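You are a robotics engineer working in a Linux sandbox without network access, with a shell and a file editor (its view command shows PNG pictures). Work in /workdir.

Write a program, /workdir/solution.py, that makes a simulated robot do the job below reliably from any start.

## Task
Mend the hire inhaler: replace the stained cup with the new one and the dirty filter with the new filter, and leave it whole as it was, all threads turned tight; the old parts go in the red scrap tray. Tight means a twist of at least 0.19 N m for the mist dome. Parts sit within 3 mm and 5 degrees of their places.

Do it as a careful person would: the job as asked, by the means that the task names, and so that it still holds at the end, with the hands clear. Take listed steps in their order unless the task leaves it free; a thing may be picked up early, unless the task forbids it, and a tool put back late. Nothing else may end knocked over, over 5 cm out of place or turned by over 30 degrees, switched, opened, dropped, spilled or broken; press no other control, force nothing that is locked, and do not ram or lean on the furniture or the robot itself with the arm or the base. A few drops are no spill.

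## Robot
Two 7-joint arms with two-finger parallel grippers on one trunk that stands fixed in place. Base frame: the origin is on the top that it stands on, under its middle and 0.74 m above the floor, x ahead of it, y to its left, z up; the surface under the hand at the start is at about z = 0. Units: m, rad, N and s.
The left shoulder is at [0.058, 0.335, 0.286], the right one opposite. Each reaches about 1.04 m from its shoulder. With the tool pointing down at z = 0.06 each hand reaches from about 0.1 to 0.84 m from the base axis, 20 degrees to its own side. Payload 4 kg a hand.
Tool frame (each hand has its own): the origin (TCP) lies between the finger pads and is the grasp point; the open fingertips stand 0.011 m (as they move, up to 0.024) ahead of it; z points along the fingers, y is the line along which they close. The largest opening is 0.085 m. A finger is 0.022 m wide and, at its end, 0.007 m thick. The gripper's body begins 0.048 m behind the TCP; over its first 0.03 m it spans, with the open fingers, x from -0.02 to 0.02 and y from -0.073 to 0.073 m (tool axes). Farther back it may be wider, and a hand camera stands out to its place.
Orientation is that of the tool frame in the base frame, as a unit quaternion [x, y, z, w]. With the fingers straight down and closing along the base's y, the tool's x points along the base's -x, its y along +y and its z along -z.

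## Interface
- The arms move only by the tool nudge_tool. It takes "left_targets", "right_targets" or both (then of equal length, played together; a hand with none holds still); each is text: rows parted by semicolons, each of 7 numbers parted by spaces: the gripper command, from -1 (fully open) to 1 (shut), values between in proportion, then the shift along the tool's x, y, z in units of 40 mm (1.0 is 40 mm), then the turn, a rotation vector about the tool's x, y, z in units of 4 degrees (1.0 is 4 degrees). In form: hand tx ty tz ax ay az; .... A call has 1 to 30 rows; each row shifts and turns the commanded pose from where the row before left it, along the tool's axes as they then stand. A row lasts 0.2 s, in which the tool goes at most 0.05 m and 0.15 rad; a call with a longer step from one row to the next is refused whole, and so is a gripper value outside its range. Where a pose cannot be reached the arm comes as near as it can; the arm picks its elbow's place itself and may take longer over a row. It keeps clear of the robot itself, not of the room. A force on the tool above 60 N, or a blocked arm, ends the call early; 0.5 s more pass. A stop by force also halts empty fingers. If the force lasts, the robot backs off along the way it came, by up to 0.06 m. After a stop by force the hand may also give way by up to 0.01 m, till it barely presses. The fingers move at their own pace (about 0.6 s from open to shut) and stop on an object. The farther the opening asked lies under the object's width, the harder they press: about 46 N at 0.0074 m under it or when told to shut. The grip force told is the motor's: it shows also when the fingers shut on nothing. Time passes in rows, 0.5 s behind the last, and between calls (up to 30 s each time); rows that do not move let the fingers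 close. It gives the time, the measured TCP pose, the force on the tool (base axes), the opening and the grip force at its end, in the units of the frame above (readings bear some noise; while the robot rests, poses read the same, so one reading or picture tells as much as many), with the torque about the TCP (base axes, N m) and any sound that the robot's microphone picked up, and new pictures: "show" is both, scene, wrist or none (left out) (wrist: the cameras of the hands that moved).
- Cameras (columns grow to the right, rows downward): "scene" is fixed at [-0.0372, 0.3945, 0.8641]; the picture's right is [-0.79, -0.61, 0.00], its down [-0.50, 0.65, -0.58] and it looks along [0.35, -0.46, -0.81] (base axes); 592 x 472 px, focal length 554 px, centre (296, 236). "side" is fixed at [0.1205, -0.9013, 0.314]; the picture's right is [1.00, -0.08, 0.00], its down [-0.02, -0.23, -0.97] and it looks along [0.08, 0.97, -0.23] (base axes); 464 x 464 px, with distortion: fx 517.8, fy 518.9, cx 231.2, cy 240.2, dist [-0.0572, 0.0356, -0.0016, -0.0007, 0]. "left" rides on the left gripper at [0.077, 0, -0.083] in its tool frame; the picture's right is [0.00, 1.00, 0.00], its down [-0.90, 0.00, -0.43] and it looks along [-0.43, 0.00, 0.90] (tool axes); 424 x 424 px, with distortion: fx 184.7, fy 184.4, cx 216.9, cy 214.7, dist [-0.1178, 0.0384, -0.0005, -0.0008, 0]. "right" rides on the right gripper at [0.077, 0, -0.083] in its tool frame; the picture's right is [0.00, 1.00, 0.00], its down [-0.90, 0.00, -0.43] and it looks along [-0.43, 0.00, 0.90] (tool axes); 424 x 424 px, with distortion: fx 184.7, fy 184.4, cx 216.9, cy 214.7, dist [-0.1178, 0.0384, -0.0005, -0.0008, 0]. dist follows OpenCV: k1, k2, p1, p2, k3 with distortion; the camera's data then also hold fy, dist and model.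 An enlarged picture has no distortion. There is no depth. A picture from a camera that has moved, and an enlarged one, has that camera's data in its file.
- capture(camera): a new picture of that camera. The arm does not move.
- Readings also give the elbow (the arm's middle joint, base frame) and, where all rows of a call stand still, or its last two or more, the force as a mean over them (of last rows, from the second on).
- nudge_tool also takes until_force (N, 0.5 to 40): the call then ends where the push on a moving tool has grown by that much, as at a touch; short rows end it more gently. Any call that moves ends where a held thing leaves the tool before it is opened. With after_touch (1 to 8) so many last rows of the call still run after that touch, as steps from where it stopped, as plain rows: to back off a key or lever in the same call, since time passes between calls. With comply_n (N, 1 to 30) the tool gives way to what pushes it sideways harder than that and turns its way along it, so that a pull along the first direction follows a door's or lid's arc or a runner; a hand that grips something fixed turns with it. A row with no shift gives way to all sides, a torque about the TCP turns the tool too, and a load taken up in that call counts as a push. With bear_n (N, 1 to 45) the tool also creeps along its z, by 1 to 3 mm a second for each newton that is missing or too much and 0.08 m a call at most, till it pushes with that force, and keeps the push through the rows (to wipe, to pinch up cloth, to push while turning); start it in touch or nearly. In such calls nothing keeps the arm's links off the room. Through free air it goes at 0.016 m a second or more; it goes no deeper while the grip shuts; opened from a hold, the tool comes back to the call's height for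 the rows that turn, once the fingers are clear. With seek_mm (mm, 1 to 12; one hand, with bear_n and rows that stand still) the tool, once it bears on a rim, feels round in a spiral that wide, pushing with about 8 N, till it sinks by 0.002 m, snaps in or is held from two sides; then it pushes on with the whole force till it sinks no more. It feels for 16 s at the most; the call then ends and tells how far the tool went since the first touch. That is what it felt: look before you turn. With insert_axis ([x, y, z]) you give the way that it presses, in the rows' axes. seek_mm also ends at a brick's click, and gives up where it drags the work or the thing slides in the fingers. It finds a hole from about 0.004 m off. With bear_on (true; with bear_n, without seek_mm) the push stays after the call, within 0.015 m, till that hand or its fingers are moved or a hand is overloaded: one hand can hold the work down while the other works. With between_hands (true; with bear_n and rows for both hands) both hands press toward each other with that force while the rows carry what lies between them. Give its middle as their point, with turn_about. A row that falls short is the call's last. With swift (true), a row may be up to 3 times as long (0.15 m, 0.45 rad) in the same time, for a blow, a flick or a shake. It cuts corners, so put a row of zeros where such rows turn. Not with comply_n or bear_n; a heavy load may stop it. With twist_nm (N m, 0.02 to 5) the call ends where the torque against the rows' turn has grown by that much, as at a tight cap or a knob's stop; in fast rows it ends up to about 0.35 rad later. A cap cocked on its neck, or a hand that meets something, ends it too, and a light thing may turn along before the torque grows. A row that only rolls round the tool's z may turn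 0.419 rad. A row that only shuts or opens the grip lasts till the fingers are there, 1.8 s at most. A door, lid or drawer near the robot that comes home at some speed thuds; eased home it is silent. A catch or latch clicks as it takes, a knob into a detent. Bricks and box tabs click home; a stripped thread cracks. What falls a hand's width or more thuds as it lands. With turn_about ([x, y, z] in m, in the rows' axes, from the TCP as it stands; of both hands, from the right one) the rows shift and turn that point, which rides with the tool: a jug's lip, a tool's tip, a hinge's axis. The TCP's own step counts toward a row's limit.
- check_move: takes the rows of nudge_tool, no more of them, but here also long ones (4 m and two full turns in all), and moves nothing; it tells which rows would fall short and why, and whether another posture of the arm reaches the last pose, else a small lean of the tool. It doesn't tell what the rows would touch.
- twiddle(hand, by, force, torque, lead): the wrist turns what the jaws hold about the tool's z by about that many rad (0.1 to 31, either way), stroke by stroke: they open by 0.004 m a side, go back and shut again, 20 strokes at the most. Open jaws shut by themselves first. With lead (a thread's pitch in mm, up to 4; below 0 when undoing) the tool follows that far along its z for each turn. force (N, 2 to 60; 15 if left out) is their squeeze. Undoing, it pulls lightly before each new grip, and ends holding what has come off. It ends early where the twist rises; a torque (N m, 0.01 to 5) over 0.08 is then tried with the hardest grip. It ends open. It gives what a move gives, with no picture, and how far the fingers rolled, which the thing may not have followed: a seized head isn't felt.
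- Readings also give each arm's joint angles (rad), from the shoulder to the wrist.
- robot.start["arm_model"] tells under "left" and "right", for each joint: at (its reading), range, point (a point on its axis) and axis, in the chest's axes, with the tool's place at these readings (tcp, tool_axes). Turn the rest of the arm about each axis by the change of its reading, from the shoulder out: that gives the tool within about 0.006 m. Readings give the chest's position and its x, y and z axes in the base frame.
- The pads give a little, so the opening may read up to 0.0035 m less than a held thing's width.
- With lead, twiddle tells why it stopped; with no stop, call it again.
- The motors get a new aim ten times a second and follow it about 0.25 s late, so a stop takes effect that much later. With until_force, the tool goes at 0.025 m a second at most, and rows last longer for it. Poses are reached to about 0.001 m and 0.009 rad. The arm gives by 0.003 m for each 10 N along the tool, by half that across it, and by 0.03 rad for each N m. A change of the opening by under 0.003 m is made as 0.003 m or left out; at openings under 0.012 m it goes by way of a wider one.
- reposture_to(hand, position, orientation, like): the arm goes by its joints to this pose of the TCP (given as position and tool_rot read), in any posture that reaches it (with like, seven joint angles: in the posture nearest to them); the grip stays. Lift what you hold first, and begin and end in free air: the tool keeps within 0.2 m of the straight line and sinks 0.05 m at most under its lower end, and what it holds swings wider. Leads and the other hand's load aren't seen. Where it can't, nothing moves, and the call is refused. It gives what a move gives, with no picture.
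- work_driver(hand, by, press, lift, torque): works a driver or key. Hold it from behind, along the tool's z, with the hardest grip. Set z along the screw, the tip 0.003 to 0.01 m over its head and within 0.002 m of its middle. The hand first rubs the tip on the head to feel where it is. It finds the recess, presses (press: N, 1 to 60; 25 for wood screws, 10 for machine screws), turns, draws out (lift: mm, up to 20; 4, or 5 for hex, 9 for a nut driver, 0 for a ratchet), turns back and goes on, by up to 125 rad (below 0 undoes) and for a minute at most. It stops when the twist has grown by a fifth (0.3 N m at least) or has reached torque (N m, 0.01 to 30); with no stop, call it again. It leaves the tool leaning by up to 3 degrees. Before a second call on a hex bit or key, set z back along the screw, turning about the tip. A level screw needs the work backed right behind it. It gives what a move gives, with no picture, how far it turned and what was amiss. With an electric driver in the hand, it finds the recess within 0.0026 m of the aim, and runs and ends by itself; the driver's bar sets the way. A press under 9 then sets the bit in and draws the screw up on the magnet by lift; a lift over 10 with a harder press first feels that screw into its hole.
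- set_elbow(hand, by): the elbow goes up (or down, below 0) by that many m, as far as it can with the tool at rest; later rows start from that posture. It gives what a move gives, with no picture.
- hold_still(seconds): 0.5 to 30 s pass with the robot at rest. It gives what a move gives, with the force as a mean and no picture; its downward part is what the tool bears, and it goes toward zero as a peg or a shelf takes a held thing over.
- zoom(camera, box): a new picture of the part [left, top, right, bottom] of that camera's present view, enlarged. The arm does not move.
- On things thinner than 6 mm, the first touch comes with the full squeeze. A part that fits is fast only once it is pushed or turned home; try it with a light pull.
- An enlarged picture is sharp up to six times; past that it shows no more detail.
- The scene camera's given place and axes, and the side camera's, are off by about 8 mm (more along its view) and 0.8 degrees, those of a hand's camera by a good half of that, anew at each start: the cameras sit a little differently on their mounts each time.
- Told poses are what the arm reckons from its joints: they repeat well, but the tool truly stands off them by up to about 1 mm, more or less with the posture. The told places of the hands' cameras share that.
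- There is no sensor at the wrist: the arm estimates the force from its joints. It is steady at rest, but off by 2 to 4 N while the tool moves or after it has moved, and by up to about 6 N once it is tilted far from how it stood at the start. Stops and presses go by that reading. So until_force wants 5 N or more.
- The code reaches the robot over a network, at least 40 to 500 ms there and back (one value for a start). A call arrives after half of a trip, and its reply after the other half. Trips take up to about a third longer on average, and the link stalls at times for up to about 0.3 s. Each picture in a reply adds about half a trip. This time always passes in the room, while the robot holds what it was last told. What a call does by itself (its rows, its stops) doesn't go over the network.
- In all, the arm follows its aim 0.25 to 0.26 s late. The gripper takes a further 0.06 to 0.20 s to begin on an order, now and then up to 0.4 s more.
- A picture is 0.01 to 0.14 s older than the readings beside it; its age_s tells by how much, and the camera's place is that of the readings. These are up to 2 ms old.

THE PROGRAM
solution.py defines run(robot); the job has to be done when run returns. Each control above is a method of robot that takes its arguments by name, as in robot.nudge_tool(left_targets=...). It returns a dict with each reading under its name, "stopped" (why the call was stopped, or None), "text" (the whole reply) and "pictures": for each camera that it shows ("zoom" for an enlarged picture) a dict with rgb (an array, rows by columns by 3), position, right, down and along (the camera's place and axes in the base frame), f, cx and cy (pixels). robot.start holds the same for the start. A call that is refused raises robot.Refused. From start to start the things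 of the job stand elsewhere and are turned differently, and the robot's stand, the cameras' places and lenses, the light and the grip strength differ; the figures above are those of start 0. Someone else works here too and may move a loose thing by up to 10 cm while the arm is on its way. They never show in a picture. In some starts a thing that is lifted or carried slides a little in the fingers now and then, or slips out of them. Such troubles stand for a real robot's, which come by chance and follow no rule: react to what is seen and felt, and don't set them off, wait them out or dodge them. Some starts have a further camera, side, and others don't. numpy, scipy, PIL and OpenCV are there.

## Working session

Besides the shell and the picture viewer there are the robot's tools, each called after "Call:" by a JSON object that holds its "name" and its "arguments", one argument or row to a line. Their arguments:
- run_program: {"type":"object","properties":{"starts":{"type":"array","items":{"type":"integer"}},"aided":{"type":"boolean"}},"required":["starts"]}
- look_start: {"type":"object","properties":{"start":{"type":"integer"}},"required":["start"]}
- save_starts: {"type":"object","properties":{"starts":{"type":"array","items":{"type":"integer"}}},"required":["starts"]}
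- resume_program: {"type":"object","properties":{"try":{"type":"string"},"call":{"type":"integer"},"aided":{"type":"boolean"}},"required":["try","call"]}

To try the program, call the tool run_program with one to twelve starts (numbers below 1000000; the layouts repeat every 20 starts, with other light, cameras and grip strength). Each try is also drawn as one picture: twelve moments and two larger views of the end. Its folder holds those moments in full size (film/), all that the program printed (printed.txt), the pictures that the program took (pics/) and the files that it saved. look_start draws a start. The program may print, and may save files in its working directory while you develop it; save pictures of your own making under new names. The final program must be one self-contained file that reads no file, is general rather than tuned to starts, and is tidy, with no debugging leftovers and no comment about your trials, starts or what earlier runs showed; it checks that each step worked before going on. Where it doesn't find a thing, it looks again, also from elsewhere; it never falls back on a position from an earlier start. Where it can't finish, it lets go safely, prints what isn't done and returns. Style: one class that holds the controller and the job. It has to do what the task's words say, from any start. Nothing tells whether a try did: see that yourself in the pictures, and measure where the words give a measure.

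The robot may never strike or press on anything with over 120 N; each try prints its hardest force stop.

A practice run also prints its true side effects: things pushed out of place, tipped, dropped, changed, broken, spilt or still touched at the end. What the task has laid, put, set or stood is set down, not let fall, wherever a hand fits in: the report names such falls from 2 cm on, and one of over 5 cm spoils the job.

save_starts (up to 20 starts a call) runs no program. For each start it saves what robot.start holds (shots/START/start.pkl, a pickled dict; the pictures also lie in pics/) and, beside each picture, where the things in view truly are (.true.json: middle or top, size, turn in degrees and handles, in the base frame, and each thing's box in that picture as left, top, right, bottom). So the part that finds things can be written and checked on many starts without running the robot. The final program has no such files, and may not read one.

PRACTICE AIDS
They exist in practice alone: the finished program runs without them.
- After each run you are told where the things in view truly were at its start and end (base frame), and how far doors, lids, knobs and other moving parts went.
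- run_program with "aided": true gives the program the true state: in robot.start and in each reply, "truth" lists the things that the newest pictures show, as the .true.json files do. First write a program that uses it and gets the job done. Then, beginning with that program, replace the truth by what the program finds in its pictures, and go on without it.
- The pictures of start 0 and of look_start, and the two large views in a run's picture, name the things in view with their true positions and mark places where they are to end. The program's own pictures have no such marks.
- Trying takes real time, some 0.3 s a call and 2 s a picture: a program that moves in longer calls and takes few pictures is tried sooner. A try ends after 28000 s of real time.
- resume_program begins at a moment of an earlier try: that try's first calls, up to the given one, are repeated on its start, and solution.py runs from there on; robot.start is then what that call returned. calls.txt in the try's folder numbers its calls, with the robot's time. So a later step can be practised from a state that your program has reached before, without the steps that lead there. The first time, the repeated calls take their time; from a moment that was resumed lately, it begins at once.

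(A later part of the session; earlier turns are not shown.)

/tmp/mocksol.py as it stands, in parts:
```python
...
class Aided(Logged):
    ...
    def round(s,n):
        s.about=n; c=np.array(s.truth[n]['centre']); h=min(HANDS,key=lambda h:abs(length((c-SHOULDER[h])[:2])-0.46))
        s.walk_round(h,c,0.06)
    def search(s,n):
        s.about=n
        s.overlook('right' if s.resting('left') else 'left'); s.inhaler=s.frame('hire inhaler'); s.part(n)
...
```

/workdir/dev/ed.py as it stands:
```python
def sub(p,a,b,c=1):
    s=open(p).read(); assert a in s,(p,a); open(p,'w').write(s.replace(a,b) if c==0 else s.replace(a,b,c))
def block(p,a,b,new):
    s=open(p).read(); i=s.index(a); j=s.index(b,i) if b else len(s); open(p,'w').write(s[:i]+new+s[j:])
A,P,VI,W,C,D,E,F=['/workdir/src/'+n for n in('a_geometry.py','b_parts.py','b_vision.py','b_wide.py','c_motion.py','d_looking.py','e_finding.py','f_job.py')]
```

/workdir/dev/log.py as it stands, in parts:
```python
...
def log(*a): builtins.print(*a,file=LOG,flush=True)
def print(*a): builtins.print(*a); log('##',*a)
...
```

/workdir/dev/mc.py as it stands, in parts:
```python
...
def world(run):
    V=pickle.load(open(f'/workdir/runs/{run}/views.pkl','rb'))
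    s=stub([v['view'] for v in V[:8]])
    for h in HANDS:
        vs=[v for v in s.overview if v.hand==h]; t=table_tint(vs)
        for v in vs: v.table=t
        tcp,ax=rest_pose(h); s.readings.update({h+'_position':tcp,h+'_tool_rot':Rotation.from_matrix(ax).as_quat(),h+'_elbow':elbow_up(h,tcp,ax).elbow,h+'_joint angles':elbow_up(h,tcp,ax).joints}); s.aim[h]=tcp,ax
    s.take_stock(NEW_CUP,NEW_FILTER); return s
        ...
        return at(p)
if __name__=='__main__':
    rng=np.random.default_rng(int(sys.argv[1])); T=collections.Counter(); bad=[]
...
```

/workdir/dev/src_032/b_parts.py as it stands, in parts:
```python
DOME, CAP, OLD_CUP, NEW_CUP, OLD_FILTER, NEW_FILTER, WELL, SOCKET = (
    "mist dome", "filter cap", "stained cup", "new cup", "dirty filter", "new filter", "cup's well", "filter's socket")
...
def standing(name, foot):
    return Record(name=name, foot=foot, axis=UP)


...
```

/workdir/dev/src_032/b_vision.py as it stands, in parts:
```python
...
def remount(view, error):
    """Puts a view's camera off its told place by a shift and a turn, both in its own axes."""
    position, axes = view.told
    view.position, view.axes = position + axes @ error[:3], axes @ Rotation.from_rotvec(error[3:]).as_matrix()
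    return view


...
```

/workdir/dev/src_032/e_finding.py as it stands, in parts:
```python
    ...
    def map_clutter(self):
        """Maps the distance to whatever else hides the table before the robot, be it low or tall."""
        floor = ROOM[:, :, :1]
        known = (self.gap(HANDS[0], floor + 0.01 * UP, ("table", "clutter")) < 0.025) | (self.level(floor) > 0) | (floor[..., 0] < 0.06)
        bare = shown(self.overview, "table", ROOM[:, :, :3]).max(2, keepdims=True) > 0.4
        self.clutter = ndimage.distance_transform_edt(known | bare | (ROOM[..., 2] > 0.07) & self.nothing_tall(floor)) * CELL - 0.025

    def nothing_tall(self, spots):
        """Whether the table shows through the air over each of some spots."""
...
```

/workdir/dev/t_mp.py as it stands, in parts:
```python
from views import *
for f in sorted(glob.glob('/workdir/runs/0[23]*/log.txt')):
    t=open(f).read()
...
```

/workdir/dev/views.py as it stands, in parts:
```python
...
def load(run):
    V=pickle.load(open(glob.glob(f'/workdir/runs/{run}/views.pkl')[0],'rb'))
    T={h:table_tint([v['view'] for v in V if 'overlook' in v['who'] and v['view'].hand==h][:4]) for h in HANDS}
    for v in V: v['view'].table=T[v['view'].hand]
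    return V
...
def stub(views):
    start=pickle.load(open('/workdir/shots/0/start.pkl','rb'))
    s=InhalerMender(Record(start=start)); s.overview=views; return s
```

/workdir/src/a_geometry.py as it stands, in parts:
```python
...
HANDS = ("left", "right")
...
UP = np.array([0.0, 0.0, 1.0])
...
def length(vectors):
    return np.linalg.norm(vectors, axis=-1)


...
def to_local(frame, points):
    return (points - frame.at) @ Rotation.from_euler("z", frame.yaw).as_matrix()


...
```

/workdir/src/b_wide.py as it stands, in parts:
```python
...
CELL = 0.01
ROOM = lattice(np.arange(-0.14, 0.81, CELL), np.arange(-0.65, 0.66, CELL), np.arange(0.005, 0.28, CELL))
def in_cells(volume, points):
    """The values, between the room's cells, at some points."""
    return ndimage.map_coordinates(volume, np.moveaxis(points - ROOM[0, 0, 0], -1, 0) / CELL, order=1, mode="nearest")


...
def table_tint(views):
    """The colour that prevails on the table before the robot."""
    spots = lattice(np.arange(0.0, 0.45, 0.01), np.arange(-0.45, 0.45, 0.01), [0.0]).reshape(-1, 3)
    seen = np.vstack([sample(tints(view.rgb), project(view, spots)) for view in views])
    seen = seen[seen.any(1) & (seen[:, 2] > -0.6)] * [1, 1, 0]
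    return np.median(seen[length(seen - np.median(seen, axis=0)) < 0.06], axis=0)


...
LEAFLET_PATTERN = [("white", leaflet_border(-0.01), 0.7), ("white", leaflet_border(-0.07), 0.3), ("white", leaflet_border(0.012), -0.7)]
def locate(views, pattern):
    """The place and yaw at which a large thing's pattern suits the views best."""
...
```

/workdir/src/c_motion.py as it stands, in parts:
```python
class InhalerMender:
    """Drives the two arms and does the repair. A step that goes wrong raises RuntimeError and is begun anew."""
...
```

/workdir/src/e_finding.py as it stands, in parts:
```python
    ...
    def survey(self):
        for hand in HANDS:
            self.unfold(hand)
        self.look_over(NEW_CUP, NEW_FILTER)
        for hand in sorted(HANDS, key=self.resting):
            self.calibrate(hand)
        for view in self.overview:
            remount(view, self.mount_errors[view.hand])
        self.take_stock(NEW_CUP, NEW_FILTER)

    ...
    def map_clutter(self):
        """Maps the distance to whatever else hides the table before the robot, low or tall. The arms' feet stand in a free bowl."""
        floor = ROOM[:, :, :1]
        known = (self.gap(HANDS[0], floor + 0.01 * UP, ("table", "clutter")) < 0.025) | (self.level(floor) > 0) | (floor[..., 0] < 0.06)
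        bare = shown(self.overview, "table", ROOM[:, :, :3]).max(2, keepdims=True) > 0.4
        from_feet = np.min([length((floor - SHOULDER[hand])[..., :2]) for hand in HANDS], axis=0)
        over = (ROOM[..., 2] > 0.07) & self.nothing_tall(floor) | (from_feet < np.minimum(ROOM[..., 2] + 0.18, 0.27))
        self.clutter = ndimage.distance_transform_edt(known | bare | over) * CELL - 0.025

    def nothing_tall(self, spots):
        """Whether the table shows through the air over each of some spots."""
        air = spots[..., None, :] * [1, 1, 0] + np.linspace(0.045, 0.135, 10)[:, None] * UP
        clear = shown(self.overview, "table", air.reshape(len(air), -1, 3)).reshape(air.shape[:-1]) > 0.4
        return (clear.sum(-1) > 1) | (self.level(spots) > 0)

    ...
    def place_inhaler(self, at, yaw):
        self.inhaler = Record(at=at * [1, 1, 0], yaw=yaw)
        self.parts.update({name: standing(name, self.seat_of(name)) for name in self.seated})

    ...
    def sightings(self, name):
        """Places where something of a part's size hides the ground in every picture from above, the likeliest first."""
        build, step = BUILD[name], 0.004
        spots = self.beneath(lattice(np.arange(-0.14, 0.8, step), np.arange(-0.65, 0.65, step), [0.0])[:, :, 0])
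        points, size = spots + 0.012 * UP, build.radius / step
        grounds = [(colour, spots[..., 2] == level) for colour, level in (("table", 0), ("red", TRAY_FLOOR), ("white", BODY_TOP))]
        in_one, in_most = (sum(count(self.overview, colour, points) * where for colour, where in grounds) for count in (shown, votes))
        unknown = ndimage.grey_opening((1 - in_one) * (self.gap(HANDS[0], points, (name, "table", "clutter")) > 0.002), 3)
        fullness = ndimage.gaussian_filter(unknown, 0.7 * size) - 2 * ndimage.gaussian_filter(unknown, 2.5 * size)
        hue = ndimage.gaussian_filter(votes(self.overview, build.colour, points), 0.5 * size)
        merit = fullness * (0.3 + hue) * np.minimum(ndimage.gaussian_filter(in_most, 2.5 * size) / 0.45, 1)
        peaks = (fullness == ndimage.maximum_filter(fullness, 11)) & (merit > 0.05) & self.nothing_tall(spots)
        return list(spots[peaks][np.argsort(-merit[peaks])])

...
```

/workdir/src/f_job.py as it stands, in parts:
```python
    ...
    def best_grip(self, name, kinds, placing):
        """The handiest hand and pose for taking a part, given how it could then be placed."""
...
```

View /workdir/runs/035_start115/film.png

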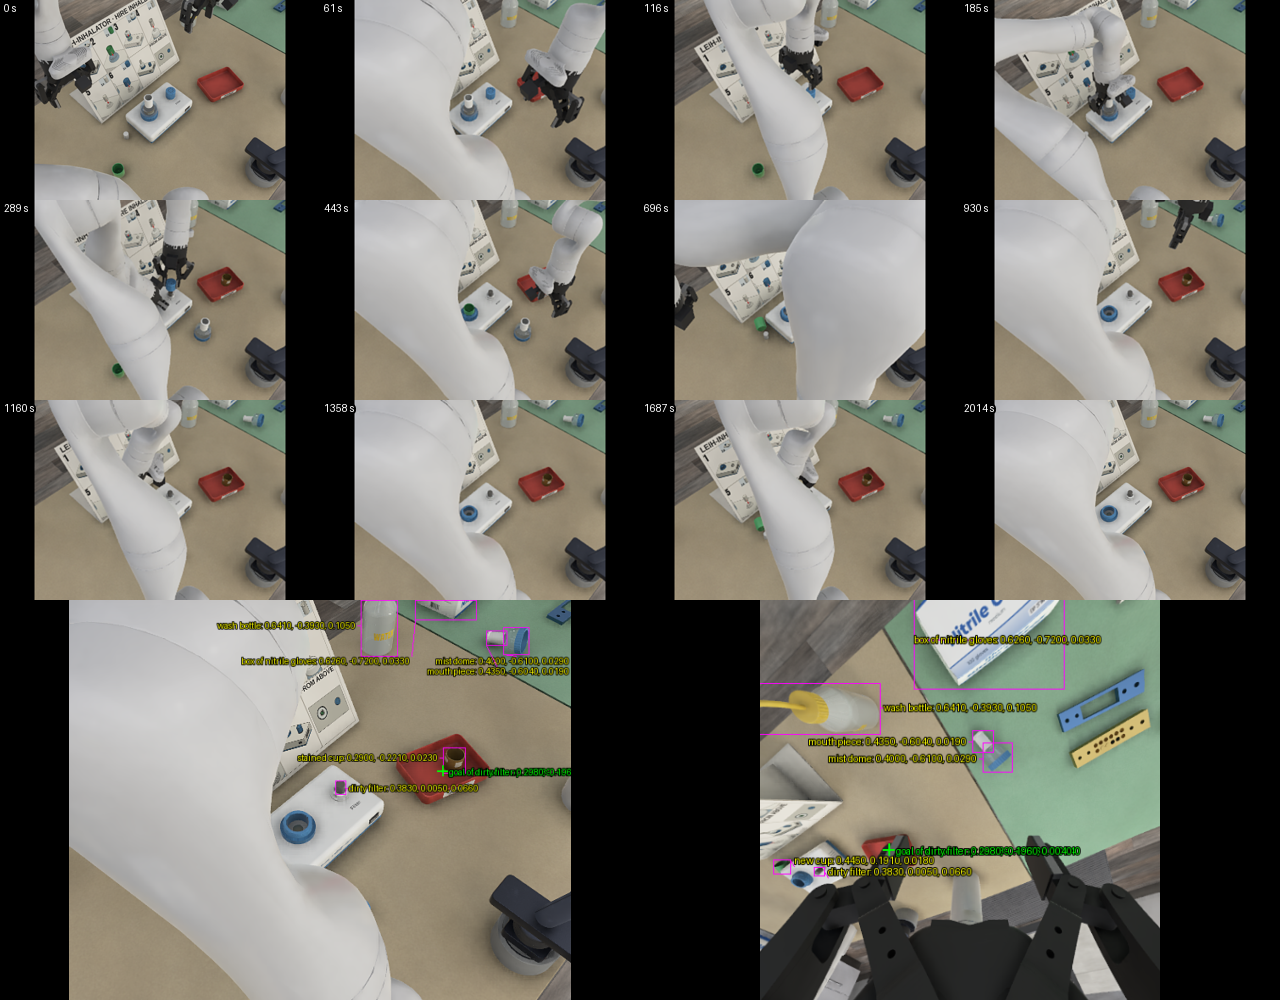

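```bash
cd /workdir/dev && python3 - <<'E'
from ed import *
sub(E,'''before the robot, low or tall. The arms' feet stand in a free bowl."""''','''before the robot, be it low or tall."""''')
block(E,"        from_feet = np.min(","    def nothing_tall",'''        self.clutter = ndimage.distance_transform_edt(known | bare | (ROOM[..., 2] > 0.07) & self.nothing_tall(floor)) * CELL - 0.025

''')
E
cd ..; diff -r dev/src_032 src | grep -c '^[<>]'; for r in 110 113; do grep -B7 -A2 'no clear way' runs/035_start$r/log.txt | sed -E 's/ gf=[0-9.]+//; s/ T=\[[^]]*\]//; s/ F=\[[^]]*\]//' | cut -c1-250; done; grep -B9 'filter is not where' runs/035_start123/log.txt | sed -E 's/ q=\[[^]]*\]//; s/ gf=[0-9.]+//; s/ T=\[[^]]*\]//' | cut -c1-200
```

```text
59
139 take_dome_off/find/find/walk_round/travel t=296 r p=[-0.0687  0.095   0.1777] y=92.9 l=20.0 o=0.0853 q=[1.4, 0.9, -0.9, 1.3, 0.4, 1.5, -0.6]  
140    picture 37 take_dome_off/find/find/walk_round
141 take_dome_off/find/find/walk_round/travel t=303 r p=[-0.0683  0.0949  0.1782] y=92.8 l=19.9 o=0.0853 q=[1.7, 0.7, -0.3, 1.3, 0.1, 1.4, -0.3] {'by': 0.2} ['right hand out of reach, approached as far as the arm can: row 1']
142 take_dome_off/find/find/walk_round/travel/unfold/rise t=309 r p=[-0.0683  0.0946  0.3697] y=92.8 l=19.8 o=0.0853 q=[1.7, 0.6, -0.3, 0.9, 0.1, 2.0, -0.3]  
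143 take_dome_off/find/find/walk_round/travel/unfold t=316 r p=[ 0.4176 -0.5504  0.3702] y=-31.6 l=-0.1 o=0.0853 q=[-0.5, 0.3, 0.1, 1.4, -0.0, 1.5, 0.0]  
144 take_dome_off/find/find/walk_round/travel/unfold t=317 r p=[ 0.418  -0.5484  0.3399] y=-31.4 l=-0.1 o=0.0853 q=[-0.5, 0.3, 0.0, 1.4, -0.0, 1.4, 0.0]  
## FOUND mist dome False None true ([0.221, 0.015, 0.09], 0)
## Trouble: the right hand finds no clear way.
146 take_dome_off/find/find/look_over/overlook/travel t=324 l p=[0.4114 0.4217 0.3132] y=25.3 l=-11.6 o=0.0853 q=[-0.4, 0.0, -0.1, 1.9, 0.1, 1.1, -0.2]  
147    picture 38 take_dome_off/find/find/look_over/overlook
--
   LOCATE [ 0.248  -0.0205 -0.    ] -45 0.65
   LOCATE [ 0.3354 -0.335  -0.    ] -8 0.54
   LOCATE [ 0.2987  0.0784 -0.    ] -39 0.39
172 take_dome_off/find/find/walk_round/handiest/withdraw/travel t=382 r p=[ 0.4167 -0.5504  0.3407] y=-31.7 l=0.2 o=0.0853 q=[-0.6, 0.3, -0.0, 1.4, 0.0, 1.4, 0.0]  
173 take_dome_off/find/find/walk_round/travel t=387 l p=[0.4172 0.5494 0.339 ] y=31.5 l=-0.0 o=0.0853 q=[-0.6, 0.3, -0.1, 1.5, 0.0, 1.4, -0.0] {'by': 0.2} ['left hand out of reach, approached as far as the arm can: row 1']
174 take_dome_off/find/find/walk_round/travel t=392 l p=[0.4172 0.5494 0.339 ] y=31.5 l=-0.0 o=0.0853 q=[-0.6, 0.3, -0.1, 1.5, 0.0, 1.4, -0.0] {'by': 0.2} ['left hand out of reach, approached as far as the arm can: row 1']
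## FOUND mist dome False None true ([0.221, 0.015, 0.09], 0)
## Trouble: the left hand finds no clear way.
176 take_dome_off/find/find/look_over/overlook/travel t=399 l p=[0.4133 0.4236 0.313 ] y=19.0 l=-11.4 o=0.0853 q=[-0.4, 0.0, -0.2, 1.8, 0.0, 1.1, -0.1]  
177    picture 46 take_dome_off/find/find/look_over/overlook
247 install/find/find/walk_round/travel t=415 r p=[-0.0569  0.0767  0.1797] y=76.1 l=20.0 o=0.0853 q=[1.3, 0.8, -0.8, 1.5, 0.3, 1.4, -0.8]  
248    picture 49 install/find/find/walk_round
249 install/find/find/walk_round/travel t=422 r p=[-0.0568  0.077   0.1797] y=76.1 l=20.0 o=0.0853 q=[1.6, 0.6, -0.3, 1.5, -0.0, 1.4, -0.5] {'by': 0.2} ['right hand out of reach, approached as far as the arm can: row 1']
250 install/find/find/walk_round/travel/unfold/rise t=427 r p=[-0.0576  0.0772  0.3702] y=76.0 l=19.7 o=0.0853 q=[1.6, 0.5, -0.3, 1.0, -0.0, 1.9, -0.5]  
251 install/find/find/walk_round/travel/unfold t=433 r p=[ 0.4181 -0.5496  0.3692] y=-31.3 l=-0.1 o=0.0853 q=[-0.5, 0.3, 0.1, 1.4, -0.0, 1.5, 0.0]  
252 install/find/find/walk_round/travel/unfold t=434 r p=[ 0.4184 -0.5499  0.3401] y=-31.8 l=-0.1 o=0.0853 q=[-0.5, 0.3, 0.0, 1.4, -0.0, 1.4, 0.0]  
## FOUND new cup False None true ([0.24, 0.079, 0.071], 0)
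## Trouble: the right hand finds no clear way.
254 install/find/find/look_over/overlook/travel t=440 l p=[0.4134 0.421  0.313 ] y=25.2 l=-11.4 o=0.0853 q=[-0.1, 0.0, 0.1, 1.9, 0.1, 1.1, -0.2]  
255    picture 50 install/find/find/look_over/overlook
## FOUND new filter False (array([0.078, 0.226, 0.014]), array([0., 0., 1.])) true ([0.078, 0.226, 0.014], 0)
561 install/take_for_seat/aim_at/examine/peer/travel t=990 r p=[0.0537 0.1289 0.2225] y=5.0 l=20.6 F=[-0.7, 1.0, -0.2] o=0.0304  
562 install/take_for_seat/aim_at/examine/peer/travel t=992 r p=[0.0783 0.2256 0.1068] y=-39.8 l=15.0 F=[-0.1, 0.2, 0.2] o=0.0304  
563    picture 117 install/take_for_seat/aim_at/examine/peer
   FIT examine/recognise new filter m=1.22 moved [0.1, -0.6, -0.0] tilt 0 err ([-0.2, -0.3, 0.0], 0)
565 install/take_for_seat/grasp/travel t=994 r p=[0.0817 0.2238 0.0745] y=-39.8 l=15.0 F=[-0.3, 1.1, -0.5] o=0.0304  
566 install/take_for_seat/grasp t=995 r p=[0.0822 0.2228 0.059 ] y=-39.8 l=15.0 F=[-0.4, 0.4, 0.9] o=0.0304  
567    picture 118 install/take_for_seat/grasp
   FIT grasp/recognise new filter m=0.04 moved [5.9, 5.5, -1.6] tilt 0 err ([-62.1, -65.2, 16.6], 0)
## Trouble: the new filter is not where it was.
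```

```bash
cd /workdir && cat runs/027_start123/printed.txt runs/032_start143/printed.txt; cd dev; cat > t_l3.py <<'E'
from mc import *
for run in ('035_start123','034_start103'):
    V=pickle.load(open(f'/workdir/runs/{run}/views.pkl','rb'))
    O=[i for i,v in enumerate(V) if 'overlook' in v['who']]
    s=world(run); T={v.hand:v.table for v in s.overview}; first=copy.deepcopy(V[30]['parts'][NEW_FILTER])
    for k in range(0,len(O),8):
        s.overview=[V[i]['view'] for i in O[k:k+8]]
        for v in s.overview: v.table=T[v.hand]
        nxt=V[min(O[k+7]+7,len(V)-1)] if k else V[27]
        s.parts=copy.deepcopy(nxt['parts']); s.parts[NEW_FILTER]=first; s.map_clutter()
        s.parts={n:p for n,p in s.parts.items() if n in (NEW_FILTER,CAP)}
        z=lambda h,l:Record(cost=0)
        a=s.best_grip(NEW_FILTER,usual_grips,z).cost; b=s.best_grip(NEW_FILTER,other_grips,z).cost
        c=in_cells(s.clutter,first.foot[None]+0.015*UP); s.clutter=None
        print(run,k//8,first.foot*1e3,'cap',s.parts[CAP].foot if CAP in s.parts else None,'usual %.1f other %.1f clutter'%(a,b),c*1e3,'without %.1f'%s.best_grip(NEW_FILTER,usual_grips,z).cost,flush=True)
E
OMP_NUM_THREADS=1 python3 t_l3.py
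```

```text
The mist dome took a twist of 0.30 N m.
Trouble: the mist dome isn't tight.
The mist dome took a twist of 0.98 N m.
The inhaler is mended.
The mist dome took a twist of 0.68 N m.
The inhaler is mended.
035_start123 0 [132. -46.   0.] cap [ 0.21 -0.03  0.06] usual inf other inf clutter [255.88] without inf
035_start123 1 [132. -46.   0.] cap [ 0.21 -0.03  0.06] usual inf other inf clutter [246.07] without inf
035_start123 2 [132. -46.   0.] cap [0.26 0.22 0.  ] usual inf other inf clutter [143.83] without inf
035_start123 3 [132. -46.   0.] cap [0.26 0.22 0.  ] usual inf other inf clutter [246.07] without inf
035_start123 4 [132. -46.   0.] cap [0.26 0.22 0.  ] usual inf other inf clutter [246.07] without inf
035_start123 5 [132. -46.   0.] cap [0.26 0.22 0.  ] usual inf other inf clutter [246.07] without inf
035_start123 6 [132. -46.   0.] cap [0.26 0.22 0.  ] usual inf other inf clutter [146.28] without inf
034_start103 0 [136. 114.   0.] cap [ 0.21 -0.03  0.05] usual inf other inf clutter [94.98] without inf
034_start103 1 [136. 114.   0.] cap [0.24 0.22 0.  ] usual inf other inf clutter [94.98] without inf
034_start103 2 [136. 114.   0.] cap [0.24 0.22 0.  ] usual inf other inf clutter [94.98] without inf
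034_start103 3 [136. 114.   0.] cap [0.24 0.22 0.  ] usual inf other inf clutter [94.98] without inf
034_start103 4 [136. 114.   0.] cap [0.24 0.22 0.  ] usual inf other inf clutter [94.98] without inf
034_start103 5 [136. 114.   0.] cap [ 0.21 -0.03  0.06] usual inf other inf clutter [373.47] without inf
```

```bash
cd /workdir/dev; cat > t_col.py <<'E'
from views import *
import re
out=[]
for f in sorted(glob.glob('/workdir/runs/0[23]*/log.txt'))[int(sys.argv[1])::2]:
    if f<'/workdir/runs/026' or not os.path.exists(f.replace('log.txt','views.pkl')): continue
    V=pickle.load(open(f.replace('log.txt','views.pkl'),'rb'))
    if len(V)<27 or 'calibrate' not in V[25]['who'] or NEW_FILTER not in V[7]['truth']: continue
    err={h:np.array(eval(re.search(r'\[[^]]*\]',l)[0]))/1e3 for l,h in zip([l for l in open(f) if l.startswith('   CAL')],[V[8]['view'].hand,V[17]['view'].hand])}
    views=[v['view'] for v in V[:8]]
    for h in HANDS:
        t=table_tint([v for v in views if v.hand==h])
        for v in views:
            if v.hand==h: v.table=t
    for v in views: remount(v,err[v.hand])
    out.append(dict(run=f.split('/')[-2],views=views,inhaler=V[26]['inhaler'],tray=V[26]['tray'],leaflet=locate(views,LEAFLET_PATTERN),truth=V[7]['truth'],parts=V[26]['parts']))
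pickle.dump(out,open(f'/tmp/surv{sys.argv[1]}.pkl','wb')); print(len(out))
E
cat > t_surv.py <<'E'
from views import *
import inspect,textwrap
G=sum((pickle.load(open(f'/tmp/surv{k}.pkl','rb')) for k in (0,1)),[])
src=textwrap.dedent(inspect.getsource(InhalerMender.sightings)); i=src.index('    return list(')
exec(src[:i]+'    return spots[peaks],merit[peaks],fullness[peaks],hue[peaks],unknown,spots')
if __name__=='__main__':
  for g in G[int(sys.argv[1])::2]:
    s=stub(g['views']); s.place_inhaler(g['inhaler'].at,g['inhaler'].yaw); s.tray,s.leaflet=g['tray'],g['leaflet']
    for n in (NEW_CUP,NEW_FILTER):
        P,M,F,H,_,_=sightings(s,n); t=np.array(g['truth'][n]['centre'])*[1,1,0]; ok=length((P-t)[:,:2])<0.015
        s.parts[n]=standing(n,t); a=(M*ok).argmax(); b=(M*~ok).argmax()
        print(n.replace(' ','_'),'%.3f'%((M*ok).max()-(M*~ok).max()),g['run'],'true %.2f %.2f %.2f'%(M[a]*ok[a],F[a],H[a]),'false %.2f %.2f %.2f'%(M[b]*~ok[b],F[b],H[b]),(P[b]*1e3).round(),(to_local(s.inhaler,P[b])*1e3).round()[:2],'run ok' if length((g['parts'][n].foot-t)[:2])<0.015 else 'RUN WRONG',flush=True)
E
export OMP_NUM_THREADS=1; (python3 t_col.py 0 & python3 t_col.py 1; wait); (python3 t_surv.py 0 >/tmp/a0 & python3 t_surv.py 1 >/tmp/a1; wait); for n in new_cup new_filter; do grep -h $n /tmp/a0 /tmp/a1 | sort -k2,2g | head -14; done
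```

```text
30
30
new_cup 0.213 035_start123 true 0.31 0.48 0.51 false 0.10 0.33 0.00 [ 80. 226.   0.] [-192. -126.] run ok
new_cup 0.223 034_start104 true 0.34 0.43 0.63 false 0.11 0.38 0.00 [156.  14.   0.] [  17. -154.] run ok
new_cup 0.230 028_start103 true 0.32 0.49 0.49 false 0.09 0.31 0.00 [ 80. 226.   0.] [-193. -126.] run ok
new_cup 0.231 026_start104 true 0.34 0.43 0.62 false 0.11 0.36 0.00 [156.  14.   0.] [  17. -154.] run ok
new_cup 0.231 028_start104 true 0.34 0.43 0.62 false 0.11 0.37 0.00 [156.  14.   0.] [  17. -154.] run ok
new_cup 0.239 026_start103 true 0.34 0.50 0.49 false 0.10 0.32 0.00 [ 80. 226.   0.] [-193. -126.] run ok
new_cup 0.244 034_start103 true 0.34 0.50 0.49 false 0.09 0.31 0.00 [ 80. 226.   0.] [-193. -126.] run ok
new_cup 0.275 028_start112 true 0.38 0.54 0.40 false 0.10 0.34 0.00 [316. 290.   0.] [-270.    5.] run ok
new_cup 0.286 034_start112 true 0.38 0.54 0.40 false 0.10 0.32 0.00 [316. 290.   0.] [-270.    4.] run ok
new_cup 0.329 031_start207 true 0.45 0.55 0.51 false 0.12 0.39 0.00 [220.  26.   0.] [-24. -98.] run ok
new_cup 0.336 031_start211 true 0.45 0.53 0.55 false 0.12 0.39 0.00 [280. 150.   0.] [-67. -93.] run ok
new_cup 0.339 034_start111 true 0.46 0.52 0.57 false 0.12 0.39 0.00 [280. 150.   0.] [-67. -92.] run ok
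new_cup 0.340 031_start110 true 0.44 0.54 0.51 false 0.10 0.32 0.00 [ 76. -38.   0.] [-109. -136.] run ok
new_cup 0.341 026_start111 true 0.46 0.52 0.57 false 0.12 0.38 0.00 [280. 150.   0.] [-67. -92.] run ok
new_filter -0.008 034_start103 true 0.27 0.53 0.20 false 0.27 0.35 0.48 [136. 114.   0.] [-82. -68.] RUN WRONG
new_filter -0.004 035_start123 true 0.26 0.53 0.20 false 0.27 0.35 0.46 [132. -46.   0.] [ 79. -69.] RUN WRONG
new_filter 0.001 026_start103 true 0.27 0.53 0.20 false 0.27 0.35 0.47 [136. 110.   0.] [-78. -68.] run ok
new_filter 0.029 028_start103 true 0.31 0.53 0.28 false 0.28 0.36 0.49 [132. -46.   0.] [ 78. -68.] run ok
new_filter 0.093 028_start117 true 0.38 0.47 0.52 false 0.29 0.38 0.50 [440. 318.   0.] [-197.  150.] run ok
new_filter 0.099 031_start117 true 0.39 0.48 0.51 false 0.29 0.39 0.49 [440. 318.   0.] [-197.  150.] run ok
new_filter 0.101 035_start117 true 0.38 0.47 0.50 false 0.28 0.36 0.52 [440. 318.   0.] [-197.  150.] run ok
new_filter 0.134 028_start104 true 0.42 0.51 0.53 false 0.29 0.39 0.43 [408. 334.   0.] [-260.  144.] run ok
new_filter 0.150 031_start108 true 0.27 0.47 0.26 false 0.12 0.20 0.29 [408. 110.   0.] [-39.  72.] run ok
new_filter 0.157 035_start108 true 0.25 0.48 0.22 false 0.09 0.16 0.29 [408. 110.   0.] [-39.  72.] run ok
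new_filter 0.174 034_start104 true 0.44 0.50 0.58 false 0.27 0.35 0.45 [408. 338.   0.] [-264.  145.] run ok
new_filter 0.180 026_start108 true 0.26 0.48 0.25 false 0.08 0.15 0.27 [304. 178.  50.] [-105.  -34.] run ok
new_filter 0.183 028_start108 true 0.28 0.47 0.30 false 0.10 0.17 0.30 [408. 110.   0.] [-39.  72.] run ok
new_filter 0.195 026_start101 true 0.38 0.48 0.49 false 0.18 0.26 0.41 [284. 174.   0.] [-108.  -40.] run ok
```

```bash
cd /workdir && cat src/e_finding.py && cat dev/t_surv.py && cat dev/ed.py && cat dev/final.sh
```

```text
    # ---- Finding things ----

    def survey(self):
        for hand in HANDS:
            self.unfold(hand)
        self.look_over(NEW_CUP, NEW_FILTER)
        for hand in sorted(HANDS, key=self.resting):
            self.calibrate(hand)
        for view in self.overview:
            remount(view, self.mount_errors[view.hand])
        self.take_stock(NEW_CUP, NEW_FILTER)

    def look_over(self, *names):
        self.overview = [view for hand in sorted(HANDS, key=self.resting) for view in self.overlook(hand)]
        self.rounds += 1
        self.take_stock(*names)

    def take_stock(self, *names):
        """Finds the large things and the named parts in the pictures from above."""
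        inhaler, tray, leaflet = (locate(self.overview, pattern) for pattern in (INHALER_PATTERN, TRAY_PATTERN, LEAFLET_PATTERN))
        if inhaler.match < 0.3 or tray.match < 0.2:
            raise RuntimeError("the inhaler or the tray is not to be seen")
        if not self.inhaler or length(inhaler.at - self.inhaler.at) + 0.06 * abs(wrap(inhaler.yaw - self.inhaler.yaw)) > 0.009:
            self.place_inhaler(inhaler.at, inhaler.yaw)
        self.tray, self.leaflet = tray, leaflet if leaflet.match > 0.2 else None
        for name in names:
            for spot in self.sightings(name)[:1]:
                self.parts[name] = standing(name, spot)
        self.map_clutter()

    def map_clutter(self):
        """Maps the distance to whatever else hides the table before the robot, be it low or tall."""
        floor = ROOM[:, :, :1]
        known = (self.gap(HANDS[0], floor + 0.01 * UP, ("table", "clutter")) < 0.025) | (self.level(floor) > 0) | (floor[..., 0] < 0.06)
        bare = shown(self.overview, "table", ROOM[:, :, :3]).max(2, keepdims=True) > 0.4
        self.clutter = ndimage.distance_transform_edt(known | bare | (ROOM[..., 2] > 0.07) & self.nothing_tall(floor)) * CELL - 0.025

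    def nothing_tall(self, spots):
        """Whether the table shows through the air over each of some spots."""
        air = spots[..., None, :] * [1, 1, 0] + np.linspace(0.045, 0.135, 10)[:, None] * UP
        clear = shown(self.overview, "table", air.reshape(len(air), -1, 3)).reshape(air.shape[:-1]) > 0.4
        return (clear.sum(-1) > 1) | (self.level(spots) > 0)

    def level(self, points):
        """The height of what a thing would rest on at some points."""
        return sum(height * (box_gap(to_local(frame, points)[..., :2], half[:2]) < 0)
                   for frame, half, height in ((self.inhaler, BODY_HALF, BODY_TOP), (self.tray, TRAY_HALF, TRAY_FLOOR)))

    def beneath(self, points):
        return points * [1, 1, 0] + self.level(points)[..., None] * UP

    def seat_of(self, name):
        return to_base(self.inhaler, BUILD[BUILD[name].seat].at + BUILD[name].sits * UP)

    def place_inhaler(self, at, yaw):
        self.inhaler = Record(at=at * [1, 1, 0], yaw=yaw)
        self.parts.update({name: standing(name, self.seat_of(name)) for name in self.seated})

    def align(self, seat, point):
        """Corrects the inhaler's pose by where one of its seats is seen."""
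        span = point - self.seat_of(DOME)
        turned = Record(at=np.zeros(3), yaw=self.inhaler.yaw if seat == WELL else np.arctan2(span[1], span[0]))
        self.place_inhaler(point - to_base(turned, BUILD[seat].at), turned.yaw)

    def calibrate(self, hand):
        """Finds how the hand's camera sits on its mount, from views of the cap and the mouthpiece from all sides."""
        self.withdraw(OTHER[hand])
        marks = self.parts[CAP], self.parts[DOME]
        tops = np.array([top_of(mark) for mark in marks])
        above, aside = np.append(tops.mean(0)[:2], 0.19), 0.05 * heading(self.inhaler.yaw)
        bearing, looks = bearing_of(hand, above), []
        for shift, roll in ((0.07 * UP + aside, -1.2), (0, -2.3), (0, -0.8), (0, 0.8), (0.07 * UP - aside, 1.2), (0, 2.3)):
            self.travel(hand, above + shift, tool_axes(bearing + roll, 0.0))
            view = self.picture(hand, tops, 0.035)
            looks += [(view, 0), (view, 1)]
        looks += [(self.peer(hand, tops[0], tool_axes(bearing + roll, 0.0), 0.04), 0) for roll in (2.1, 0.0, -2.1)]
        sightings = [(view, index, project(view, top_of(fit([view], marks[index], 0.016)))) for view, index in looks]
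        error, (cap, dome), misses = mount_error(sightings, tops)
        if np.percentile(misses, 75) > 0.001 or abs(length(cap - dome) - length(BUILD[SOCKET].at - BUILD[WELL].at)) > 0.003:
            raise RuntimeError(f"the {hand} camera's views of the inhaler don't agree")
        self.mount_errors[hand] = error
        self.align(WELL, np.append(dome, 0))
        self.align(SOCKET, np.append(cap, 0))

    def sightings(self, name):
        """Places where something of a part's size hides the ground in every picture from above, the likeliest first."""
        build, step = BUILD[name], 0.004
        spots = self.beneath(lattice(np.arange(-0.14, 0.8, step), np.arange(-0.65, 0.65, step), [0.0])[:, :, 0])
        points, size = spots + 0.012 * UP, build.radius / step
        grounds = [(colour, spots[..., 2] == level) for colour, level in (("table", 0), ("red", TRAY_FLOOR), ("white", BODY_TOP))]
        in_one, in_most = (sum(count(self.overview, colour, points) * where for colour, where in grounds) for count in (shown, votes))
        unknown = ndimage.grey_opening((1 - in_one) * (self.gap(HANDS[0], points, (name, "table", "clutter")) > 0.002), 3)
        fullness = ndimage.gaussian_filter(unknown, 0.7 * size) - 2 * ndimage.gaussian_filter(unknown, 2.5 * size)
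        hue = ndimage.gaussian_filter(votes(self.overview, build.colour, points), 0.5 * size)
        merit = fullness * (0.3 + hue) * np.minimum(ndimage.gaussian_filter(in_most, 2.5 * size) / 0.45, 1)
        peaks = (fullness == ndimage.maximum_filter(fullness, 11)) & (merit > 0.05) & self.nothing_tall(spots)
        return list(spots[peaks][np.argsort(-merit[peaks])])

    def likely_poses(self, name, spot, reach):
        """A spread of the poses in which a part may have come to rest near a spot: on an end, on its side or askew."""
        chance, count = np.random.default_rng(self.rounds), 60000
        kinds = chance.choice(4, count, p=[0.1, 0.05, 0.45, 0.4])
        rises = np.choose(kinds, [1, -1, np.cos(DOME_TILT) * (name == DOME), chance.uniform(-1, 1, count)])[:, None]
        axes = rises * UP + np.sqrt(1 - rises ** 2) * heading(chance.uniform(-np.pi, np.pi, count))
        points = self.beneath(spot + chance.uniform(-reach, reach, (count, 3)))
        points[:, 2] += (points[:, 2] > 0) * np.maximum(chance.uniform(-0.03, 0.04, count), 0)
        return resting_on(name, points, axes)

    def make_out(self, views, name, spot, reach):
        """A lost part in some views of a spot, or None. Its margin tells how sure that is; in its seat less of it shows."""
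        seat = self.seat_of(name)
        straight, askew = (fit(views, standing(name, seat + BUILD[name].proud / 2 * UP), 0.003, swing) for swing in (0.0, 0.3))
        straight.match += 0.12 if self.in_seat(straight) else -1
        askew.match += 0 if askew.axis[2] > np.cos(0.35) else -1
        loose = fit(views, self.likely_poses(name, spot, reach), 0.0005, 0.01, decoy=seat)
        part = max(straight, askew, loose, key=lambda pose: pose.match)
        margin = part.match - (0.7 if name in FILTERS else 0.88)
        if margin < 0 or colour_share(views, part) < 0.13 or name in FILTERS and looks_clean(views, part) != (name == NEW_FILTER):
            return None
        part = max(part, end_for_end(views, part, seat), key=lambda pose: pose.match + sum(right_way_round(view, pose) for view in views))
        return Record(part=part, margin=margin)

    def find(self, name):
        """A part as last seen. If it is lost, looks where its colour shows, in its seat, where it was and on the inhaler."""
        if name in self.parts:
            return self.parts[name]
        self.look_over(name)
        sighted = [(spot, 0.025) for spot in self.sightings(name)[:3]]
        unsighted = [self.last_seen[name]] if name in self.last_seen else []
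        unsighted += [to_base(self.inhaler, np.array([along, 0, 0])) for along in (0.055, -0.055)]
        self.parts.pop(name, None)
        finds, height = [], BUILD[name].height
        for spot, reach in sighted[:1] + [(self.seat_of(name), 0.02)] + sighted[1:] + [(spot, 0.06) for spot in unsighted]:
            views = self.walk_round(self.beneath(spot) + 0.5 * height * UP, reach + 0.6 * height + 0.01)
            found = views and self.make_out(views, name, spot, reach)
            if found:
                finds.append(found)
                if found.margin > 0.15 or self.in_seat(found.part):
                    break
        if not finds:
            raise RuntimeError(f"the {name} is not to be found")
        self.note(max(finds, key=lambda found: found.margin).part)
        self.map_clutter()
        return self.parts[name]

    def in_seat(self, part):
        off = part.foot - self.seat_of(part.name)
        return part.axis[2] == 1 and length(off[:2]) < 0.008 and abs(off[2]) < BUILD[part.name].proud + 0.001

    def note(self, part):
        """Keeps a part's pose, set straight where it nearly is so, and whether it is in its seat."""
        name, axis = part.name, np.sign(part.axis[2]) * UP if abs(part.axis[2]) > np.cos(0.1) else part.axis
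        if name in FILTERS and axis[2] < 0:
            axis = -axis
        centre = (part.foot + top_of(part)) / 2
        part = Record(name=name, foot=centre - BUILD[name].height / 2 * axis, axis=axis)
        settled = resting_on(name, self.beneath(centre), axis)
        if self.in_seat(part):
            self.seated.add(name)
        elif length(settled.foot - part.foot) < 0.004:
            part = settled
        self.parts[name] = part

    def lose(self, part):
        self.parts.pop(part.name, None)
        self.seated.discard(part.name)
        self.last_seen[part.name] = middle(part)

    def recognise(self, view, name, reach, least=0.55):
        """Finds a part in a view, near where it is thought to be and the same way up; else it counts as lost."""
        part = fit([view], self.parts[name], reach, 0.2, slides=(1, 1, 0), turns=UP)
        self.parts[name] = part
        if part.match < least or right_way_round(view, part) < -0.1:
            self.lose(part)
        return self.parts.get(name)

    def examine(self, hand, name, axes):
        part = self.parts[name]
        return self.recognise(self.peer(hand, [part.foot, top_of(part)], axes, BUILD[name].radius + 0.025), name, 0.012)

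    def measure_load(self, hand):
        """Looks how far the held part has slid in the fingers. The pads squash a filter to an oval."""
        tcp, axes = self.tcp(hand), self.axes(hand)
        part = in_room(self.held[hand], tcp, axes)
        view = self.picture(hand, [part.foot, top_of(part)], BUILD[part.name].radius + 0.01)
        squash = axes @ np.diag([1, 0.75 if part.name in FILTERS else 1, 1]) @ axes.T
        view.position, view.axes = tcp + np.linalg.solve(squash, view.position - tcp), squash @ view.axes
        found = fit([view], part, 0.008, slides=UP)
        if found.match < 0.3:
            raise RuntimeError(f"the {part.name} sits askew in the fingers")
        self.held[hand] = in_tool(found, tcp, axes, self.held[hand].width)

    def measure_seat(self, hand, name, axes):
        seat = standing(name, to_base(self.inhaler, BUILD[name].at))
        found = fit([self.peer(hand, top_of(seat), axes, 0.045)], seat, 0.012, slides=(1, 1, 0))
        if found.match < 0.5:
            self.miss(hand, "inhaler")
        self.align(name, found.foot)

    def measure_tray(self, hand, axes):
        tray = locate([self.peer(hand, self.tray.at + 0.13 * UP, axes, 0.07)], TRAY_PATTERN)
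        if tray.match < 0.35:
            self.miss(hand, "tray")
        self.tray = tray

    def miss(self, hand, thing):
        """Frees the hand and looks for a large thing that has gone from its place."""
        if self.held[hand]:
            self.park(hand)
        self.look_over()
        raise RuntimeError(f"the {thing} was not where it had been")

    def is_bare(self, hand, placing):
        """Whether the table is bare round a spot, as far as the held part lets it be seen."""
        view = self.peer(hand, placing.spot + 0.04 * UP, placing.axes, 0.06)
        points = placing.spot + np.linspace(0.005, 0.05, 10)[:, None, None] * rim(UP, 36)
        seen = part_gap(np.linspace(view.position, points, 40), in_room(self.held[hand], view.tcp, view.tool)).min(0) > 0.015
        return np.mean(seen & (sample(1 - likeness(view, "table"), project(view, points)) > 0.9)) < 0.02
from views import *
import inspect,textwrap
G=sum((pickle.load(open(f'/tmp/surv{k}.pkl','rb')) for k in (0,1)),[])
src=textwrap.dedent(inspect.getsource(InhalerMender.sightings)); i=src.index('    return list(')
exec(src[:i]+'    return spots[peaks],merit[peaks],fullness[peaks],hue[peaks],unknown,spots')
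if __name__=='__main__':
  for g in G[int(sys.argv[1])::2]:
    s=stub(g['views']); s.place_inhaler(g['inhaler'].at,g['inhaler'].yaw); s.tray,s.leaflet=g['tray'],g['leaflet']
    for n in (NEW_CUP,NEW_FILTER):
        P,M,F,H,_,_=sightings(s,n); t=np.array(g['truth'][n]['centre'])*[1,1,0]; ok=length((P-t)[:,:2])<0.015
        s.parts[n]=standing(n,t); a=(M*ok).argmax(); b=(M*~ok).argmax()
        print(n.replace(' ','_'),'%.3f'%((M*ok).max()-(M*~ok).max()),g['run'],'true %.2f %.2f %.2f'%(M[a]*ok[a],F[a],H[a]),'false %.2f %.2f %.2f'%(M[b]*~ok[b],F[b],H[b]),(P[b]*1e3).round(),(to_local(s.inhaler,P[b])*1e3).round()[:2],'run ok' if length((g['parts'][n].foot-t)[:2])<0.015 else 'RUN WRONG',flush=True)
def sub(p,a,b,c=1):
    s=open(p).read(); assert a in s,(p,a); open(p,'w').write(s.replace(a,b) if c==0 else s.replace(a,b,c))
def block(p,a,b,new):
    s=open(p).read(); i=s.index(a); j=s.index(b,i) if b else len(s); open(p,'w').write(s[:i]+new+s[j:])
A,P,VI,W,C,D,E,F=['/workdir/src/'+n for n in('a_geometry.py','b_parts.py','b_vision.py','b_wide.py','c_motion.py','d_looking.py','e_finding.py','f_job.py')]
#!/bin/bash
cd /workdir; cat src/*.py > solution.py; python3 dev/lint.py; python3 -c "import ast;ast.parse(open('solution.py').read())"; wc solution.py
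```

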